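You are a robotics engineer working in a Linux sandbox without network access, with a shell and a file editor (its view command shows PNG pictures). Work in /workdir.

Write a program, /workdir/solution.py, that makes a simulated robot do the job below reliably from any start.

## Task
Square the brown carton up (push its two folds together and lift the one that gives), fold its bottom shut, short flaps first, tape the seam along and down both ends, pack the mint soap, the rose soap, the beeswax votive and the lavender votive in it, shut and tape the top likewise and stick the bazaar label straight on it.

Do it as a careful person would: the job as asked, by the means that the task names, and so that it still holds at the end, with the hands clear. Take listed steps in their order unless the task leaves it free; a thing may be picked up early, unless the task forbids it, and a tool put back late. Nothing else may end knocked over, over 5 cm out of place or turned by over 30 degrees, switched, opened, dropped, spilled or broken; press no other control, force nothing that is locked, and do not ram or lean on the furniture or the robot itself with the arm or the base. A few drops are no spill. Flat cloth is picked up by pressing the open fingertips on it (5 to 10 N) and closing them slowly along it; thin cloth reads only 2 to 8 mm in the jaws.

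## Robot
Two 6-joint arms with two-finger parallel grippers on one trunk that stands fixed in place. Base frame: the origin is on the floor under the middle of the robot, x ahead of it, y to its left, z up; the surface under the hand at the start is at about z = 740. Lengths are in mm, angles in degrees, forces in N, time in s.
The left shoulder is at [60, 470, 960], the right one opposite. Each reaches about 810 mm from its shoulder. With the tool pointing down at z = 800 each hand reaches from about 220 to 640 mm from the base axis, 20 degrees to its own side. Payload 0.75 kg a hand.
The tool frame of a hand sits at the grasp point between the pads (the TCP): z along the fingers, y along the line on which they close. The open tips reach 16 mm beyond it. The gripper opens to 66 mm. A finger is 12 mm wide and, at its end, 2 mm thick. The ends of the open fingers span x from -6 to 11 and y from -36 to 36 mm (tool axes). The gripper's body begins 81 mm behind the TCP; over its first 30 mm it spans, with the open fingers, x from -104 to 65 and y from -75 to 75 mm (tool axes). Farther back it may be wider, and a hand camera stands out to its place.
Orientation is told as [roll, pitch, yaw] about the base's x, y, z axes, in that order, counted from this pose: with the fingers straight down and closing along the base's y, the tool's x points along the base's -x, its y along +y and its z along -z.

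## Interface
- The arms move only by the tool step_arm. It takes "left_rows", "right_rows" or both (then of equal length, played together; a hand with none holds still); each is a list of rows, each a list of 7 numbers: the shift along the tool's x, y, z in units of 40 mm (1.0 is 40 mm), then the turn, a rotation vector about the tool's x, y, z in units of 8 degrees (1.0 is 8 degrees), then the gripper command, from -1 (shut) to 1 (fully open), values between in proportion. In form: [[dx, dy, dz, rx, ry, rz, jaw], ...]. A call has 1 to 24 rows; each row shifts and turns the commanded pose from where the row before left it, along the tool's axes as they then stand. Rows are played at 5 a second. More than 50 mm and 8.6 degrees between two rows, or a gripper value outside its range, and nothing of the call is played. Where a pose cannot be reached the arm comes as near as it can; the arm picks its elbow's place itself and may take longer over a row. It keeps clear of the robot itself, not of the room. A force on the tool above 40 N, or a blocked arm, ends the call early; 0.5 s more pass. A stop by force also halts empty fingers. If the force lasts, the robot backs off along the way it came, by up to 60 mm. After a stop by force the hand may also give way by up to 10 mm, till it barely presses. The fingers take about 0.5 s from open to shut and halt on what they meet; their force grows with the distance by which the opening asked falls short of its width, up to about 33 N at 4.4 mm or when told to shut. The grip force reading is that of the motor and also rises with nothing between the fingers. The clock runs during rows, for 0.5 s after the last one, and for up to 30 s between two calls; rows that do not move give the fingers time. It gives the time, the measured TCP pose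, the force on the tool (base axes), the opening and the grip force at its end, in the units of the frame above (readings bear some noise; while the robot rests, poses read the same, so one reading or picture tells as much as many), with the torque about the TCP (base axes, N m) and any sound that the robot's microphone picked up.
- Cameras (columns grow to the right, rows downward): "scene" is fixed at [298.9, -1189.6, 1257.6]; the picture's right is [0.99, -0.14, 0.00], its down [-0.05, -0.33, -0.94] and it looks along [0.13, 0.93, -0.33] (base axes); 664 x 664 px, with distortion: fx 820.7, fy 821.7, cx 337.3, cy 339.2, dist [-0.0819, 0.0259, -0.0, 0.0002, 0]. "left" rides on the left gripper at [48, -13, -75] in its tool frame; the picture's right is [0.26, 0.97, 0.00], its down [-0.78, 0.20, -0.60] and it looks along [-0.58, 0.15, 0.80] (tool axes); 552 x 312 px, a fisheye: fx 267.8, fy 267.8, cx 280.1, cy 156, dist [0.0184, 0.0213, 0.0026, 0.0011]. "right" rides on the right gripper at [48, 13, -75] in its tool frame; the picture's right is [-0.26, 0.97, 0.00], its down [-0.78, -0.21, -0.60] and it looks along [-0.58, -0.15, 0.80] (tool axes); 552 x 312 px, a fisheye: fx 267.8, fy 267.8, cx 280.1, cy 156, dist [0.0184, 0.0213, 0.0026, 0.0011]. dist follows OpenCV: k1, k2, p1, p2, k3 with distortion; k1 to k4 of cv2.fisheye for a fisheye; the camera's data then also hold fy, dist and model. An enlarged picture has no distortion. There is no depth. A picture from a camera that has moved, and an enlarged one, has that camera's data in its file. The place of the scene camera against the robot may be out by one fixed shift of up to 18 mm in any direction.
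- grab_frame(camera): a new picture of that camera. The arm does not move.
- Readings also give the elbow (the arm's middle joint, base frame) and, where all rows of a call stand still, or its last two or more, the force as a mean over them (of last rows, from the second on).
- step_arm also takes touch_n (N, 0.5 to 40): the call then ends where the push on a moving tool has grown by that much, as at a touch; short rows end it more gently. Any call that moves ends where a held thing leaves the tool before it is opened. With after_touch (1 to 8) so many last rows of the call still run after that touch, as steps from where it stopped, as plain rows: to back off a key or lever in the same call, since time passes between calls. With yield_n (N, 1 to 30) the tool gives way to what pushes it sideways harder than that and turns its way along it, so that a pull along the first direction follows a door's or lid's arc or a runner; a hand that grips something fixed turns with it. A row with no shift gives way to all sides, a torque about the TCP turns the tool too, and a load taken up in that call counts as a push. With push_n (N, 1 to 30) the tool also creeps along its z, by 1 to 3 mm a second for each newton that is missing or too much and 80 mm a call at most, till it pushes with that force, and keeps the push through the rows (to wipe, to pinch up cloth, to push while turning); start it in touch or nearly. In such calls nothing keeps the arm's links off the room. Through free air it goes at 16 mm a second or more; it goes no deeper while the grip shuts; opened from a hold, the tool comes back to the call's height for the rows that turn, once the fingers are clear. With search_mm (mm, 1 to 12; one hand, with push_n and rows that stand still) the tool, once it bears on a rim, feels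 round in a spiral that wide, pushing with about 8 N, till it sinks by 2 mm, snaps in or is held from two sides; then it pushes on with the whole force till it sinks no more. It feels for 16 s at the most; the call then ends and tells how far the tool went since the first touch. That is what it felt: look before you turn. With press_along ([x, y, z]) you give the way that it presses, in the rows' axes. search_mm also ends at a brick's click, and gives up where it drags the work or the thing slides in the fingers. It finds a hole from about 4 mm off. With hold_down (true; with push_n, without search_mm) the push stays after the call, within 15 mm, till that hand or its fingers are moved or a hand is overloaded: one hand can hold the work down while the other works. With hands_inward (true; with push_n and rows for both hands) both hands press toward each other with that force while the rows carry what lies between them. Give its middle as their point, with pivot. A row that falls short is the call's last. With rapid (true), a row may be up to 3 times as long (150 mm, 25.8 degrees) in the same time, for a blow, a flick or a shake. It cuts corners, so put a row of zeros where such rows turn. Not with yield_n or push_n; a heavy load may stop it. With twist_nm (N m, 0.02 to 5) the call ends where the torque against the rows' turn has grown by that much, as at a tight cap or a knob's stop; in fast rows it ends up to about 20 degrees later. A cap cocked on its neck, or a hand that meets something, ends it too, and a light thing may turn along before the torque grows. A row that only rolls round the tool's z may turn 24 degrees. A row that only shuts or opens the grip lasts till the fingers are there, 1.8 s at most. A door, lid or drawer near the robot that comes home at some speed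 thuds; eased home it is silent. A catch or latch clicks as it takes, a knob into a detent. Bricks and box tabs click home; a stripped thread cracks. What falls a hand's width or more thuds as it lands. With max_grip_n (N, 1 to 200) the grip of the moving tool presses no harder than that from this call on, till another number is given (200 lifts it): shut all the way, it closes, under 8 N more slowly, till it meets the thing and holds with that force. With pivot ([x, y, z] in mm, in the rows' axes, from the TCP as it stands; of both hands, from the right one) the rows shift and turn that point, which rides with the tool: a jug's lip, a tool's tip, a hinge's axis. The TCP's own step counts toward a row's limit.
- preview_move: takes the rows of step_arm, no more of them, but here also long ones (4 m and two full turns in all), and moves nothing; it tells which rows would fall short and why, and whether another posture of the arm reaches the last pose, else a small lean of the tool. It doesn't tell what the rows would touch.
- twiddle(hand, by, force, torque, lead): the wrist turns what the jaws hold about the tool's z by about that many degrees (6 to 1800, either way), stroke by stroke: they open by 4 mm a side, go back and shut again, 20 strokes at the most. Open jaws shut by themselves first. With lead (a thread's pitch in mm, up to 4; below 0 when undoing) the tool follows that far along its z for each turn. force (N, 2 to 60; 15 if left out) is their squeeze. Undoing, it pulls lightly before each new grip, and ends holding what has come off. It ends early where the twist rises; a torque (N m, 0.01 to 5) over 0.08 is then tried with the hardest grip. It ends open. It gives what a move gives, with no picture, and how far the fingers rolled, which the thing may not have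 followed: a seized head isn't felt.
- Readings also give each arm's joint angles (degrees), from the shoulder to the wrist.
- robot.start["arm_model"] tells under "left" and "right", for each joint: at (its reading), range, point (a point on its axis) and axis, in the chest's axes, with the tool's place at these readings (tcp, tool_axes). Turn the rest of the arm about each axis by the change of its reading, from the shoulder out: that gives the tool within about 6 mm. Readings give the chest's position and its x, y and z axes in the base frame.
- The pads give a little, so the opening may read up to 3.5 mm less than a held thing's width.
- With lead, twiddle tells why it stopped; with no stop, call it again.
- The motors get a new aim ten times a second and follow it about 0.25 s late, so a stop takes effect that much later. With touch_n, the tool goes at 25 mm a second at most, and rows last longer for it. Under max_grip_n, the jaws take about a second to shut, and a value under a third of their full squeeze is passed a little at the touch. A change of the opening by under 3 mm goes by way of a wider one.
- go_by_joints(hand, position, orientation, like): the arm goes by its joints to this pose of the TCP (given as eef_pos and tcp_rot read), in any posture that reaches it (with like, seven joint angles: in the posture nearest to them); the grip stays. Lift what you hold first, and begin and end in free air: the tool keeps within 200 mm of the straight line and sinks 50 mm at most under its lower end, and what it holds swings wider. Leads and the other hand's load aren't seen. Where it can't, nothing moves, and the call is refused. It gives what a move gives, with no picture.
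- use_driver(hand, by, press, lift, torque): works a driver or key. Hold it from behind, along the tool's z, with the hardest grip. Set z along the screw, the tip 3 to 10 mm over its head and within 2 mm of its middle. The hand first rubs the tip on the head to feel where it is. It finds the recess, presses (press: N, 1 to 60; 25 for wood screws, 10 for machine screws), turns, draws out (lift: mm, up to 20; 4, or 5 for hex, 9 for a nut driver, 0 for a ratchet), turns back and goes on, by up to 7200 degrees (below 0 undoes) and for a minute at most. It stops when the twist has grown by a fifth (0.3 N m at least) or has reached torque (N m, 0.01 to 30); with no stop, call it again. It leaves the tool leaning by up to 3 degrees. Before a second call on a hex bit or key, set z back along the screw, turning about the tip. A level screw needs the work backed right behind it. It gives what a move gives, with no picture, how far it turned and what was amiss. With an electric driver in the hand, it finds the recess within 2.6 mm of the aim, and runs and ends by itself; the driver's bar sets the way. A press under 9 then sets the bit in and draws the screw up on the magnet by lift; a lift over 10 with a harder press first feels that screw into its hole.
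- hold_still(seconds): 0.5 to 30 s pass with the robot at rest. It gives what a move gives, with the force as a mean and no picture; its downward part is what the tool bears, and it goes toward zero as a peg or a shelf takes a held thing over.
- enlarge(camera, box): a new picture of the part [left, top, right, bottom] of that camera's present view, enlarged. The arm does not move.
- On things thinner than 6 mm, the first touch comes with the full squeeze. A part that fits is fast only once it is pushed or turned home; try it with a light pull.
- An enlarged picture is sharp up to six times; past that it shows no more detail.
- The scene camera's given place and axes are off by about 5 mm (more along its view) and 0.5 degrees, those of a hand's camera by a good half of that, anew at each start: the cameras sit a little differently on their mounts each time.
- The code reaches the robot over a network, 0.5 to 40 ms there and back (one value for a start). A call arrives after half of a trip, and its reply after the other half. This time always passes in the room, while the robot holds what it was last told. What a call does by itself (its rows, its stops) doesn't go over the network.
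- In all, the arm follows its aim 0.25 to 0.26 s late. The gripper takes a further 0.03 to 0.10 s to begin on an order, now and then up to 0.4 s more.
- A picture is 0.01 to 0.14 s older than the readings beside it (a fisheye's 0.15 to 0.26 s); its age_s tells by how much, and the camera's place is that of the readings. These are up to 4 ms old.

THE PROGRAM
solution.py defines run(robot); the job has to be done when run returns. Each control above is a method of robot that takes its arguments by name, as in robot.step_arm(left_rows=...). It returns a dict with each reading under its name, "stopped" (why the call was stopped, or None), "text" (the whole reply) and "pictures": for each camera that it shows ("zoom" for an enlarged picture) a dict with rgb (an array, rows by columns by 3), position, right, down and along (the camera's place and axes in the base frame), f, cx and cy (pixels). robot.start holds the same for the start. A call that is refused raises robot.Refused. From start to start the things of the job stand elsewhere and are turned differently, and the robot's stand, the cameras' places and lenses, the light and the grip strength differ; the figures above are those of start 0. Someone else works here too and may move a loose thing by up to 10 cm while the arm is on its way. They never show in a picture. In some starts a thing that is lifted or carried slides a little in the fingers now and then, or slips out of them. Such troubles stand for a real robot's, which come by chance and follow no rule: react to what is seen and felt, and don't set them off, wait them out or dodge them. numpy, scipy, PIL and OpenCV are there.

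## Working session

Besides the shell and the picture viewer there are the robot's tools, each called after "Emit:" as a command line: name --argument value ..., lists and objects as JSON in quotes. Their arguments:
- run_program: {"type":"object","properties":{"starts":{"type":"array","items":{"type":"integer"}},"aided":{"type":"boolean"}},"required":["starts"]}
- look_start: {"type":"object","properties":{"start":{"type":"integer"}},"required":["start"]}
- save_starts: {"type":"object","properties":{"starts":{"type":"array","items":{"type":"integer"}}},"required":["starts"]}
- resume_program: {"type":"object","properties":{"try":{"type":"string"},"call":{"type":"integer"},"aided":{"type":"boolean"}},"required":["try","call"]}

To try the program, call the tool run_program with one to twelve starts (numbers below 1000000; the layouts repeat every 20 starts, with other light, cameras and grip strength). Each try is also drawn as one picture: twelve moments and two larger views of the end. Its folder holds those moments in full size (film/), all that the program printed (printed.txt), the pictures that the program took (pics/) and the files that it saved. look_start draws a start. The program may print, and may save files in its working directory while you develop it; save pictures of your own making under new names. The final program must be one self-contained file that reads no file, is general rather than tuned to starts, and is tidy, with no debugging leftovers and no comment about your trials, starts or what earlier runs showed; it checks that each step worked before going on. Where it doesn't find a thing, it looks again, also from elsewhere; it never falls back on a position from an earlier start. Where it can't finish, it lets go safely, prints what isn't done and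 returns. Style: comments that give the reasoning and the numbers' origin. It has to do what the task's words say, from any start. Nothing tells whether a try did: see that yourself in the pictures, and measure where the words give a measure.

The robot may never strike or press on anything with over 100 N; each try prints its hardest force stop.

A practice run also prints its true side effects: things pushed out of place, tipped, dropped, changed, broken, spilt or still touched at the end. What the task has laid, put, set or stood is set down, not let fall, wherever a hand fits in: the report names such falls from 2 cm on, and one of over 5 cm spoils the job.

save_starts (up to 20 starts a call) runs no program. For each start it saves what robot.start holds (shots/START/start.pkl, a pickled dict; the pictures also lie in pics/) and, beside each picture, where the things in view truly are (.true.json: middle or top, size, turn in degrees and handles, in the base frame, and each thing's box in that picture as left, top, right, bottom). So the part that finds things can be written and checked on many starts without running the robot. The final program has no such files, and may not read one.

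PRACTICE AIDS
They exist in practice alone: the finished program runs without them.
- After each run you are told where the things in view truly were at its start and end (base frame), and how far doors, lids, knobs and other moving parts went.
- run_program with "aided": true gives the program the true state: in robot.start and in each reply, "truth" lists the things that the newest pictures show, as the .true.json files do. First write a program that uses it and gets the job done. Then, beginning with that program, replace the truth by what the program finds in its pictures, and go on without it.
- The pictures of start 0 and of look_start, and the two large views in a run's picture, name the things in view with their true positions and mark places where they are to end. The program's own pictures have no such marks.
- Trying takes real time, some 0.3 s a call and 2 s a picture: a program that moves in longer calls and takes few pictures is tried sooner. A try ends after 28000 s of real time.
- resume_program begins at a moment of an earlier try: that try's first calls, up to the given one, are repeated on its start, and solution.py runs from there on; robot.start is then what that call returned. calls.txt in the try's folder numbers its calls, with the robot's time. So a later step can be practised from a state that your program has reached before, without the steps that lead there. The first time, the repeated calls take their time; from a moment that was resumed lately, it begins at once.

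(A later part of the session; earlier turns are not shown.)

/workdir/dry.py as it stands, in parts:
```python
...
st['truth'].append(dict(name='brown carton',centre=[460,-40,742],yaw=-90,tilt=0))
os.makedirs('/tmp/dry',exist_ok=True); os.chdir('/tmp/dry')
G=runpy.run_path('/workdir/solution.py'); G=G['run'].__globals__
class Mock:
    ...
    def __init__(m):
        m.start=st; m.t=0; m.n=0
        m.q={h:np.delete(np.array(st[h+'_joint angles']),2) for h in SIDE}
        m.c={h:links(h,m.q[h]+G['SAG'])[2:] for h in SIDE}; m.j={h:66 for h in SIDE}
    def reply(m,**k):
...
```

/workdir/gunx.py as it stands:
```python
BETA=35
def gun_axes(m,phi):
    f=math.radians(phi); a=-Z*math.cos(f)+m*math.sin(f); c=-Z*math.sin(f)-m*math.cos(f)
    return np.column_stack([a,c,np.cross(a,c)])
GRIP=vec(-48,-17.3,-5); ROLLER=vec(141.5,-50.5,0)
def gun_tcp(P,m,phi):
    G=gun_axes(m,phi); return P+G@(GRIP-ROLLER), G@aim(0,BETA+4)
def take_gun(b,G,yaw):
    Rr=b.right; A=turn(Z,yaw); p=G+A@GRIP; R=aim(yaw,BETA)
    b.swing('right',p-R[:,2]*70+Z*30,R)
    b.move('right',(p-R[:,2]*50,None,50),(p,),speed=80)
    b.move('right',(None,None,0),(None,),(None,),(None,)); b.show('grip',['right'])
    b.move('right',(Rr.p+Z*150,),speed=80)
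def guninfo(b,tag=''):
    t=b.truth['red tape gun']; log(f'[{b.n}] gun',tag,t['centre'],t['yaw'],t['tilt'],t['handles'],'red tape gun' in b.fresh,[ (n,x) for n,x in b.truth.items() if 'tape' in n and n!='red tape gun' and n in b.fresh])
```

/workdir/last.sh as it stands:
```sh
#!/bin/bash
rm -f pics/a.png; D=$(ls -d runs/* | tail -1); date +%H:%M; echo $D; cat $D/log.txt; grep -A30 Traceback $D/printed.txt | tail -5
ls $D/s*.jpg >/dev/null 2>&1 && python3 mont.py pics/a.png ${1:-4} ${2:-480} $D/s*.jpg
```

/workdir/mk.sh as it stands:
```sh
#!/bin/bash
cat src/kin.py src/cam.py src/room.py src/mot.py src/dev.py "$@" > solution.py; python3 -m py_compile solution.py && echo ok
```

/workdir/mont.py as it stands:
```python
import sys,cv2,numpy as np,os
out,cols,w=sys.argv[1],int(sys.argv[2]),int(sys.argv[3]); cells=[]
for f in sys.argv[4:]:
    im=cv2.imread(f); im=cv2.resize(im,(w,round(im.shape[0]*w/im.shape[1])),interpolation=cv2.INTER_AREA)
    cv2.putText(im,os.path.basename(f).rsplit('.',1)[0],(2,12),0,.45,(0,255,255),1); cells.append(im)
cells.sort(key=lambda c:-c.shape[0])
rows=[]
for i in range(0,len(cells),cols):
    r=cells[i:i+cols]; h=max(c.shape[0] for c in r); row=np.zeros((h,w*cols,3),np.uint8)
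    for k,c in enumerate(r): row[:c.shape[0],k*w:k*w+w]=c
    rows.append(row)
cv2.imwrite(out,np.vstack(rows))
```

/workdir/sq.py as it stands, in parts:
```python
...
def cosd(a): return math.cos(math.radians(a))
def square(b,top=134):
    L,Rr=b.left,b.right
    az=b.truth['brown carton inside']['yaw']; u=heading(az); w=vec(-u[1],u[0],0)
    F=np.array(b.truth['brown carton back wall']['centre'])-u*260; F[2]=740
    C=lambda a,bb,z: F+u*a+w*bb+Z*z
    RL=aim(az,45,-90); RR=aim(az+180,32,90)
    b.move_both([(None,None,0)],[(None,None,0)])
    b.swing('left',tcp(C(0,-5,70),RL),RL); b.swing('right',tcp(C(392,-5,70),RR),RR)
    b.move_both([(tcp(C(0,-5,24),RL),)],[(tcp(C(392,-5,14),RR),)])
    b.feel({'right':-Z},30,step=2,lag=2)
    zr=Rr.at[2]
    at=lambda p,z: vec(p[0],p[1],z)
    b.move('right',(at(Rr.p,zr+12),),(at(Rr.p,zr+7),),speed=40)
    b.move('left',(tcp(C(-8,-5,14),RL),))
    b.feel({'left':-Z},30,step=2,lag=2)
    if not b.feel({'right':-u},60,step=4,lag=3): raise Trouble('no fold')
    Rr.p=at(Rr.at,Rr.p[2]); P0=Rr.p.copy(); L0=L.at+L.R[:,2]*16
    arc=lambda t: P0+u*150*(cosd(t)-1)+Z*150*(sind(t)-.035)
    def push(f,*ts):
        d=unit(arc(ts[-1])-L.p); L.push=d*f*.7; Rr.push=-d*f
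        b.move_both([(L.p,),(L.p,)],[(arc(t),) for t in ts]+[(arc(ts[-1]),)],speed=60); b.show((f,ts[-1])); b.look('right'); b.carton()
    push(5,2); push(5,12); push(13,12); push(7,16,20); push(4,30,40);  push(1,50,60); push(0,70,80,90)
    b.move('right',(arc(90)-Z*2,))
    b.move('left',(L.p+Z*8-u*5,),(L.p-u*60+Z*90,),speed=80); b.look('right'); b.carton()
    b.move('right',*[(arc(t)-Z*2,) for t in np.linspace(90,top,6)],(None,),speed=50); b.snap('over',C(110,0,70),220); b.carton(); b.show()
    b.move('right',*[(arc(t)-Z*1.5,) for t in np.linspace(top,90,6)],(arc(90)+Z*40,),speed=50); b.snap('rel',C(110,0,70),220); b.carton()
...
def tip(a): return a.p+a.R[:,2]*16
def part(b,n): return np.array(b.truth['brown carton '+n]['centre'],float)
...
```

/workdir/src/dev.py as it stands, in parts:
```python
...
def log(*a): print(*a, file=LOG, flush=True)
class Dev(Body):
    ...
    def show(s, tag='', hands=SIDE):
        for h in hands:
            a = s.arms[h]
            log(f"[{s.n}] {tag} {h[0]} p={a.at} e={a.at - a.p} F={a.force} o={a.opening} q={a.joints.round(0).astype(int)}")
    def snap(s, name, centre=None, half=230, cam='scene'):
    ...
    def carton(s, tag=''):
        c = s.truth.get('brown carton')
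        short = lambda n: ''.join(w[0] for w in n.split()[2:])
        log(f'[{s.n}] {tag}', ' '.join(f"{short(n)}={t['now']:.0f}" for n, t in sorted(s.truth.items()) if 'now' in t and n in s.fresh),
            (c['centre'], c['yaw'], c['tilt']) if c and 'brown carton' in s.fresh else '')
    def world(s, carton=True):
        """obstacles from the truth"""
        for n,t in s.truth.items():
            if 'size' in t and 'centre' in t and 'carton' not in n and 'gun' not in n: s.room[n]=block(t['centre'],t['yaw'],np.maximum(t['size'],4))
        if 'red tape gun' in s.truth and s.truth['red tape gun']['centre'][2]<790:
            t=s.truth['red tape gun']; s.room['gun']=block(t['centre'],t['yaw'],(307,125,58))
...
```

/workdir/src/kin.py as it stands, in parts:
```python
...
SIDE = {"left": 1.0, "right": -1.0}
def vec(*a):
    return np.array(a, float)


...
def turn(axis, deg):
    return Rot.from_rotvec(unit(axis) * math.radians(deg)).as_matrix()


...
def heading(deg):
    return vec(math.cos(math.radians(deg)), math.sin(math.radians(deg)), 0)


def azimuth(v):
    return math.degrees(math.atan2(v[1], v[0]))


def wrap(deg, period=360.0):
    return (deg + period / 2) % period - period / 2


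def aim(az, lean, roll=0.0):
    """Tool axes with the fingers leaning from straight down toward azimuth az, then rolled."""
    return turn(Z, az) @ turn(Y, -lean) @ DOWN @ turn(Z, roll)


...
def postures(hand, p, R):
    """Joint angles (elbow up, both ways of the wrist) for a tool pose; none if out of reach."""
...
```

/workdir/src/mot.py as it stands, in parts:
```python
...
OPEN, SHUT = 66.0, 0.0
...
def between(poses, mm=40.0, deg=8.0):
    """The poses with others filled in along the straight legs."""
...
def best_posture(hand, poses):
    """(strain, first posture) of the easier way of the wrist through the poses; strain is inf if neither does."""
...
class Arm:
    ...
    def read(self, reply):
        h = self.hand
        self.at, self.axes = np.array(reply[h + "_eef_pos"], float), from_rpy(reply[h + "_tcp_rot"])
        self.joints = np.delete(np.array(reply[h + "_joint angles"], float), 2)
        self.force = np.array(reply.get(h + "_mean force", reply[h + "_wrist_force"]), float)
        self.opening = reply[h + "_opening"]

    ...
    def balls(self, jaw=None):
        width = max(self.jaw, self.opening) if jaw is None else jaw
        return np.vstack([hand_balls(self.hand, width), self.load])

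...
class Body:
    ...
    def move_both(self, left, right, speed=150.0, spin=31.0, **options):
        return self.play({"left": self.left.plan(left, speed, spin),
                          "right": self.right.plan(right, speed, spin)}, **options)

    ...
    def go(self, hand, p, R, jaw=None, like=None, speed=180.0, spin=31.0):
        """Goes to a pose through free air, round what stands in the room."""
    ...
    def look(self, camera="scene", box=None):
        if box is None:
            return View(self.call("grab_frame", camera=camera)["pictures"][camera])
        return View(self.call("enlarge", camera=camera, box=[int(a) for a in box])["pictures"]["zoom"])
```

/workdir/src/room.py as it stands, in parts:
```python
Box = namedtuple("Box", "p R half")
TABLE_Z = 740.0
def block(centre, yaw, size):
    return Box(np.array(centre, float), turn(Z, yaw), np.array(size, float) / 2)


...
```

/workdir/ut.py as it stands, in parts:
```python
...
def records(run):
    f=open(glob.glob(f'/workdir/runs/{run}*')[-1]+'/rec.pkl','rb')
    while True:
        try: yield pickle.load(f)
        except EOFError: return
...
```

```bash
cd /workdir; cat > src/box.py <<'E'


def sind(deg):
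    return math.sin(math.radians(deg))


def cosd(deg):
    return math.cos(math.radians(deg))


def tcp(tip, R):
    """The tool's place when the fingertips' middle is at tip."""
    return tip - R[:, 2] * 16


LONG, WIDE, WALL, FLAP, BOARD = 220.0, 150.0, 101.0, 75.0, 3.4


class Carton:
    """The standing carton. Side k faces heading(yaw + 90 k): the even ones are the ends, with the short flaps."""

    def __init__(self, p, yaw, rim):
        self.p, self.yaw, self.rim = vec(p[0], p[1], 0), yaw, rim
        self.folds = [0.0] * 4       # each upper flap's angle from upright, inward

    def out(self, k):
        return heading(self.yaw + 90 * k)

    def hinge(self, k):
        return self.p + self.out(k) * (WIDE if k % 2 else LONG) / 2 + Z * (self.rim - (0 if k % 2 else BOARD))

    def on_flap(self, k, angle, r):
        """The point on the outer face of a flap at r from its hinge."""
        o = self.out(k)
        return self.hinge(k) + r * (Z * cosd(angle) - o * sind(angle)) + BOARD * (o * cosd(angle) + Z * sind(angle))

    def flap_box(self, k, angle):
        R = turn(Z, self.yaw + 90 * k) @ turn(Y, -angle)
        return Box(self.hinge(k) + R @ vec(BOARD / 2, 0, FLAP / 2), R, vec(BOARD, LONG if k % 2 else WIDE, FLAP) / 2)

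    def boxes(self):
        found = {f"carton flap {k}": self.flap_box(k, self.folds[k]) for k in range(4)}
        for k in range(4):
            centre = self.hinge(k) * vec(1, 1, 0) + Z * (self.rim + TABLE_Z) / 2
            found[f"carton wall {k}"] = block(centre, self.yaw + 90 * k,
                                              (2 * BOARD, LONG if k % 2 else WIDE, self.rim - TABLE_Z))
        return found


def follow(hand, poses, q):
    """The postures along the poses from q on."""
    qs = []
    for p, R in between(poses):
        q = min(postures(hand, p, R), key=lambda a: np.abs(a - q).sum())
        qs.append(q)
    return np.array(qs)


def pick(body, hand, ways, jaw=SHUT, skip=(), enough=25.0, other=None):
    """Of several (poses, merit), the one the arm follows best and with most room: (worth, gap, poses, posture)."""
    best = (-math.inf, -math.inf, None, None)
    for poses, merit in ways:
        strain, q = best_posture(hand, poses)
        if q is not None and merit + enough - 20 * strain > best[0]:
            gaps = body.room.gaps(hand, follow(hand, poses, q), body.arms[hand].balls(jaw), other, skip)
            gap = min(g.min() for g in gaps.values())
            best = max(best, (merit + min(gap, enough) - 20 * strain, gap, poses, q), key=lambda a: a[0])
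    return best
E
sed -i 's/src\/mot.py/src\/mot.py src\/box.py/' mk.sh
python3 - <<'E'
s=open('sq.py').read()
s=s[s.index('def square'):]
s+='''
def carton_truth(b,rim):
    b.look(); b.world()
    T=b.truth; f=np.array(T['brown carton']['centre']); bk=part(b,'back wall')
    c=Carton((f+bk)/2,wrap(T['brown carton']['yaw']-150,180)+150,rim); b.room.update(c.boxes()); log('carton',c.p,c.yaw); return c
def fold_pair(b,c,sides,top,r=50):
    plan={}
    for hand,k in sides.items():
        tips=[c.on_flap(k,c.folds[k],r)+c.out(k)*22+Z*40,c.on_flap(k,c.folds[k],r)+c.out(k)*22]+[c.on_flap(k,a,r) for a in np.linspace(c.folds[k],top,7)]
        ways=[([(tcp(t,R),R) for t in tips],-abs(d)/10) for d in (-80,-60,-40,-20,0,20,40,60,80) for lean in (15,30,45) for roll in (0,90,-90,180) for R in [aim(azimuth(-c.out(k))+d,lean,roll)]]
        # the pushed flap must be met by the tip only
        plan[hand]=pick(b,hand,ways,skip=(f'carton flap {k}',))
        R=plan[hand][2][0][1]; log(hand,plan[hand][:2],plan[hand][3],'az',azimuth(R[:,2]),'lean',math.degrees(math.acos(-R[2,2])))
    for hand,(_,_,poses,q) in plan.items(): b.go(hand,*poses[0],jaw=0,like=q)
    P={h:plan[h][2] for h in plan}; M=c.p+Z*c.rim
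    for i,j in ((1,2),(2,5),(5,7),(7,9)):
        b.move_both(P['left'][i:j],P['right'][i:j],speed=60); b.snap('f',M,200); b.carton(); b.show()
    b.move_both([(b.left.p+Z*60,)],[(b.right.p+Z*60,)],speed=60); b.snap('up',M,200); b.carton()
'''
open('sq.py','w').write(s)
E
cat > exp.py <<'E'
def run(robot):
    b=Dev(robot); b.left.jaw=0
    c=carton_truth(b,916); fold_pair(b,c,{'left':0,'right':2},110)
E
./mk.sh sq.py exp.py
python3 - <<'E'
s=open('dry.py').read()
s=s.replace("os.makedirs('/tmp/dry'","""if len(sys.argv)>3:
    T={t['name']:t for t in st['truth']}
    for n,name,kw,r in records(sys.argv[2]):
        if n<=int(sys.argv[3]):
            T.update({t['name']:t for t in r.get('truth') or []}); st.update({k:x for k,x in r.items() if k!='truth'})
    st['truth']=list(T.values())
os.makedirs('/tmp/dry'""").replace("m.j={h:66 for h in SIDE}","m.j={h:st[h+'_opening'] for h in SIDE}")
open('dry.py','w').write(s)
E
time python3 dry.py 13 031 73 2>&1 | tail -2; head -3 /tmp/dry/log.txt
```

```text
ok
dry ok 13 calls 13 s
carton [433.  -95.5   0. ] 155.0
left (np.float64(5.8035296779943195), np.float64(7.8035296779943195)) [ 68.1  21.8  73.4 -13.4  57.6 117.5] az -45.00000000000001 lean 29.999999999999993
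right (np.float64(-18.123273248950102), np.float64(-10.123273248950102)) [20.4 27.1 71.4 42.1 59.3 20.4] az 75.00000000000003 lean 45.0
real	0m3.187s
user	0m2.280s
sys	0m0.530s
```

Emit:
resume_program --try "031_start13" --call 73 --aided true

```text
start 13: the program ran to its end; ended at 93 s after 14 calls; force stops 0; side effects: bazaar carton front bottom is still touched; bazaar carton back bottom is still touched; bazaar carton does not stay where it was left; picture: runs/032_start13/film.png
truly, at the start (base frame, mm): brown carton middle [460.0, -50.0, 742.0], turned -90.0 degrees; mint soap middle [413.0, 246.0, 753.0], turned -174.0 degrees; brown carton inside top [415.0, -50.0, 818.0], turned -90.0 degrees; rose soap middle [516.0, 263.0, 753.0], turned -86.0 degrees; beeswax votive middle [401.0, 97.0, 758.0], turned 82.0 degrees; lavender votive middle [643.0, 102.0, 758.0], turned 173.0 degrees; bazaar label middle [625.0, 220.0, 815.0], turned -90.0 degrees; brown carton front bottom flap middle [371.0, -50.0, 742.0], turned to 0.0 degrees (shut 90.0, open 0.0); brown carton left bottom flap middle [375.0, -15.0, 748.0], turned to 0.0 degrees (shut 90.0, open 0.0); brown carton back bottom flap middle [371.0, -200.0, 751.0], turned to 0.0 degrees (shut 90.0, open 0.0); brown carton left wall middle [460.0, -15.0, 748.0], turned to 2.0 degrees (shut 90.0, open 0.0); brown carton back wall middle [460.0, -200.0, 751.0], turned to 178.0 degrees (shut 90.0, open 0.0); brown carton right bottom flap middle [375.0, -235.0, 744.0], turned to -0.0 degrees (shut 90.0, open 0.0); label feeder middle [651.0, 220.0, 777.0], turned -90.0 degrees; brown carton right wall middle [460.0, -235.0, 744.0], turned to 2.0 degrees (shut 90.0, open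 0.0); brown carton left top flap middle [545.0, -15.0, 748.0], turned to 0.0 degrees (shut 90.0, open 0.0)
truly, at the end (base frame, mm): brown carton middle [476.0, -44.0, 906.0], turned -161.0 degrees; mint soap middle [413.0, 246.0, 753.0], turned -174.0 degrees; brown carton inside top [496.0, -113.0, 957.0], turned -161.0 degrees; rose soap middle [516.0, 263.0, 753.0], turned -86.0 degrees; beeswax votive middle [402.0, 119.0, 758.0], turned 81.0 degrees; bazaar label middle [625.0, 220.0, 815.0], turned -90.0 degrees; brown carton left bottom flap middle [527.0, -63.0, 997.0], turned to 1.1 degrees (shut 90.0, open 0.0); brown carton right bottom flap middle [318.0, -134.0, 984.0], turned to 1.4 degrees (shut 90.0, open 0.0); brown carton back bottom flap middle [377.0, -159.0, 995.0], turned to 0.1 degrees (shut 90.0, open 0.0); brown carton front bottom flap middle [468.0, -36.0, 994.0], turned to -1.2 degrees (shut 90.0, open 0.0); brown carton left wall middle [535.0, -70.0, 913.0], turned to 33.2 degrees (shut 90.0, open 0.0); brown carton right wall middle [325.0, -140.0, 900.0], turned to 33.2 degrees (shut 90.0, open 0.0); brown carton back wall middle [385.0, -166.0, 907.0], turned to 146.8 degrees (shut 90.0, open 0.0); brown carton left top flap middle [543.0, -76.0, 828.0], turned to 0.0 degrees (shut 90.0, open 0.0); brown carton right top flap middle [332.0, -146.0, 815.0], turned to -0.0 degrees (shut 90.0, open 0.0); brown carton front top flap middle [483.0, -50.0, 817.0], turned to -0.1 degrees (shut 90.0, open 0.0)
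truly, parts that move: brown carton front bottom flap turns from 90 (shut) to 0 (open) degrees: 0 at the start, -1.4 to 0.1 on the way, -1.2 at the end; brown carton left bottom flap turns from 90 (shut) to 0 (open) degrees: 0 at the start, 0 to 4.7 on the way, 1.1 at the end; brown carton back bottom flap turns from 90 (shut) to 0 (open) degrees: 0 at the start, -2.2 to 0.8 on the way, 0.1 at the end; brown carton left wall turns from 90 (shut) to 0 (open) degrees: 2 at the start, 2 to 135 on the way, 33.2 at the end; brown carton back wall turns from 90 (shut) to 0 (open) degrees: 178 at the start, 45 to 178 on the way, 146.8 at the end; brown carton right bottom flap turns from 90 (shut) to 0 (open) degrees: -0 at the start, -0 to 4.9 on the way, 1.4 at the end; brown carton right wall turns from 90 (shut) to 0 (open) degrees: 2 at the start, 2 to 135 on the way, 33.2 at the end; brown carton left top flap turns from 90 (shut) to 0 (open) degrees: 0 at the start, 0 to 0 on the way, 0 at the end
```

```bash
cd /workdir; ./last.sh 3 480 | cut -c1-150
```

```text
19:11
runs/032_start13
carton [431.5 -94.5   0. ] 155.0
left (np.float64(5.803529677994661), np.float64(7.803529677994661)) [ 68.2  21.4  73.9 -13.5  57.5 117.7] az -45.00000000000001 lean 29.99999999999999
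right (np.float64(-18.123273248950085), np.float64(-10.123273248950087)) [20.6 26.9 71.8 42.1 59.1 20.5] az 75.00000000000003 lean 45.0
[6]  bbf=-1 btf=0 bw=101 fbf=0 lbf=0 ltf=0 lw=79 rbf=-0 rtf=-0 rw=79 ([476.0, -32.0, 866.0], 155.0, 90)
[6]  l p=[301.  -31.4 979.6] e=[-2.1  0.2  3.1] F=[-1.  -1.6  4.3] o=0.0 q=[ 69  22  80 -16  51 121]
[6]  r p=[ 553.1 -164.3  984.4] e=[ 1.8 -1.6 10.5] F=[1.1 1.3 3.6] o=0.1 q=[20 28 76 45 54 15]
[8]  bbf=-2 btf=0 bw=132 fbf=-1 lbf=5 ltf=0 lw=48 rbf=5 rtf=-0 rw=48 ([497.0, -26.0, 866.0], 177.0, 90)
[8]  l p=[345.4 -54.  970.1] e=[-5.3 -0.2  1.5] F=[-6.  12.4 -2.6] o=0.0 q=[ 65  31  68 -12  54 114]
[8]  r p=[ 509.8 -146.   974.3] e=[ 6.1 -5.5  8.2] F=[13.6  3.7 -0.4] o=0.1 q=[25 22 88 47 47 14]
[10]  bbf=-0 btf=-0 bw=148 fbf=-1 lbf=1 ltf=0 lw=32 rbf=2 rtf=-0 rw=32 ([495.0, -41.0, 866.0], -171.0, 90)
[10]  l p=[365.  -62.3 945.3] e=[-3.7 -0.1  1.2] F=[-7.4 12.4 -0.7] o=0.0 q=[ 63  35  65 -11  52 113]
[10]  r p=[ 492.1 -136.5  953.8] e=[ 6.4 -4.4 12.3] F=[ 2.4 -0.5  5. ] o=0.1 q=[27 21 93 51 42 10]
[12]  bbf=0 btf=-0 bw=150 fbf=-1 lbf=1 ltf=0 lw=30 rbf=1 rtf=-0 rw=30 ([487.0, -40.0, 867.0], -166.0, 90)
[12]  l p=[369.  -62.9 915.5] e=[-0.8 -0.2  2.9] F=[ 0.9 -1.5  3.8] o=0.0 q=[ 63  37  67 -12  48 114]
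[12]  r p=[ 490.2 -133.   925.6] e=[ 5.6 -1.4 15.6] F=[ 3.4 -0.9  7.6] o=0.1 q=[27 24 96 56 40  4]
[14]  bbf=0 bw=147 fbf=-1 ftf=-0 lbf=1 ltf=0 lw=33 rbf=1 rtf=-0 rw=33 ([476.0, -44.0, 906.0], -161.0, 84)
```

View /workdir/pics/a.png

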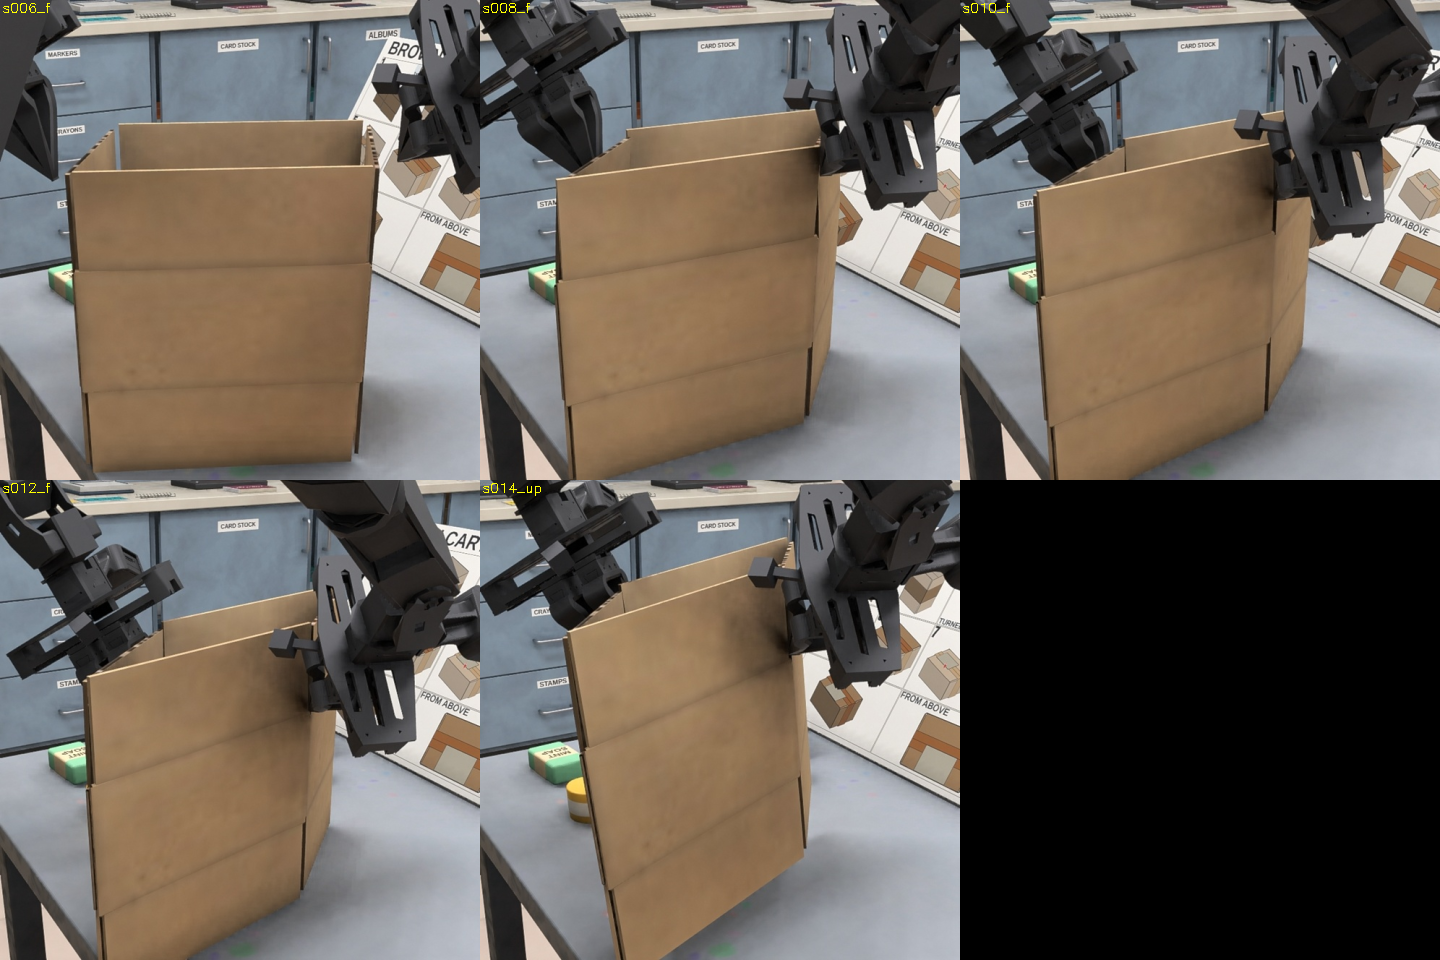

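```bash
cd /workdir && ls -la && wc -l src/*.py sq.py gunx.py
```

```text
total 116
drwxr-xr-x  8 agent agent  4096 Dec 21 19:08 .
drwxr-xr-x 22 root  root   4096 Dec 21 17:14 ..
drwxr-xr-x  2 agent agent  4096 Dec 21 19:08 __pycache__
-rw-r--r--  1 agent agent  1004 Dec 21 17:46 an.py
-rw-r--r--  1 agent agent  2625 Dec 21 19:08 dry.py
-rw-r--r--  1 agent agent   114 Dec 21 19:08 exp.py
-rw-r--r--  1 agent agent   845 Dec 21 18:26 gunx.py
-rwxr-xr-x  1 agent agent   229 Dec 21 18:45 last.sh
-rw-r--r--  1 agent agent  1532 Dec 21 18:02 lay.py
-rwxr-xr-x  1 agent agent   148 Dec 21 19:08 mk.sh
-rw-r--r--  1 agent agent   609 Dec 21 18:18 mont.py
drwxr-xr-x  2 agent agent  4096 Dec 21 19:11 pics
drwxr-xr-x 34 agent agent  4096 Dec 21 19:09 runs
drwxr-xr-x 22 agent agent  4096 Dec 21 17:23 shots
-rw-r--r--  1 agent agent 34299 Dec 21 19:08 solution.py
-rw-r--r--  1 agent agent  5391 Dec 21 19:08 sq.py
drwxr-xr-x  2 agent agent  4096 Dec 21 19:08 src
drwxr-xr-x  3 agent agent  4096 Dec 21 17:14 start0
-rw-r--r--  1 agent agent  1136 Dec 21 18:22 ut.py
   68 src/box.py
   43 src/cam.py
   64 src/dev.py
   75 src/dev0.py
  110 src/kin.py
  267 src/mot.py
   98 src/room.py
   77 sq.py
   15 gunx.py
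  817 total
```

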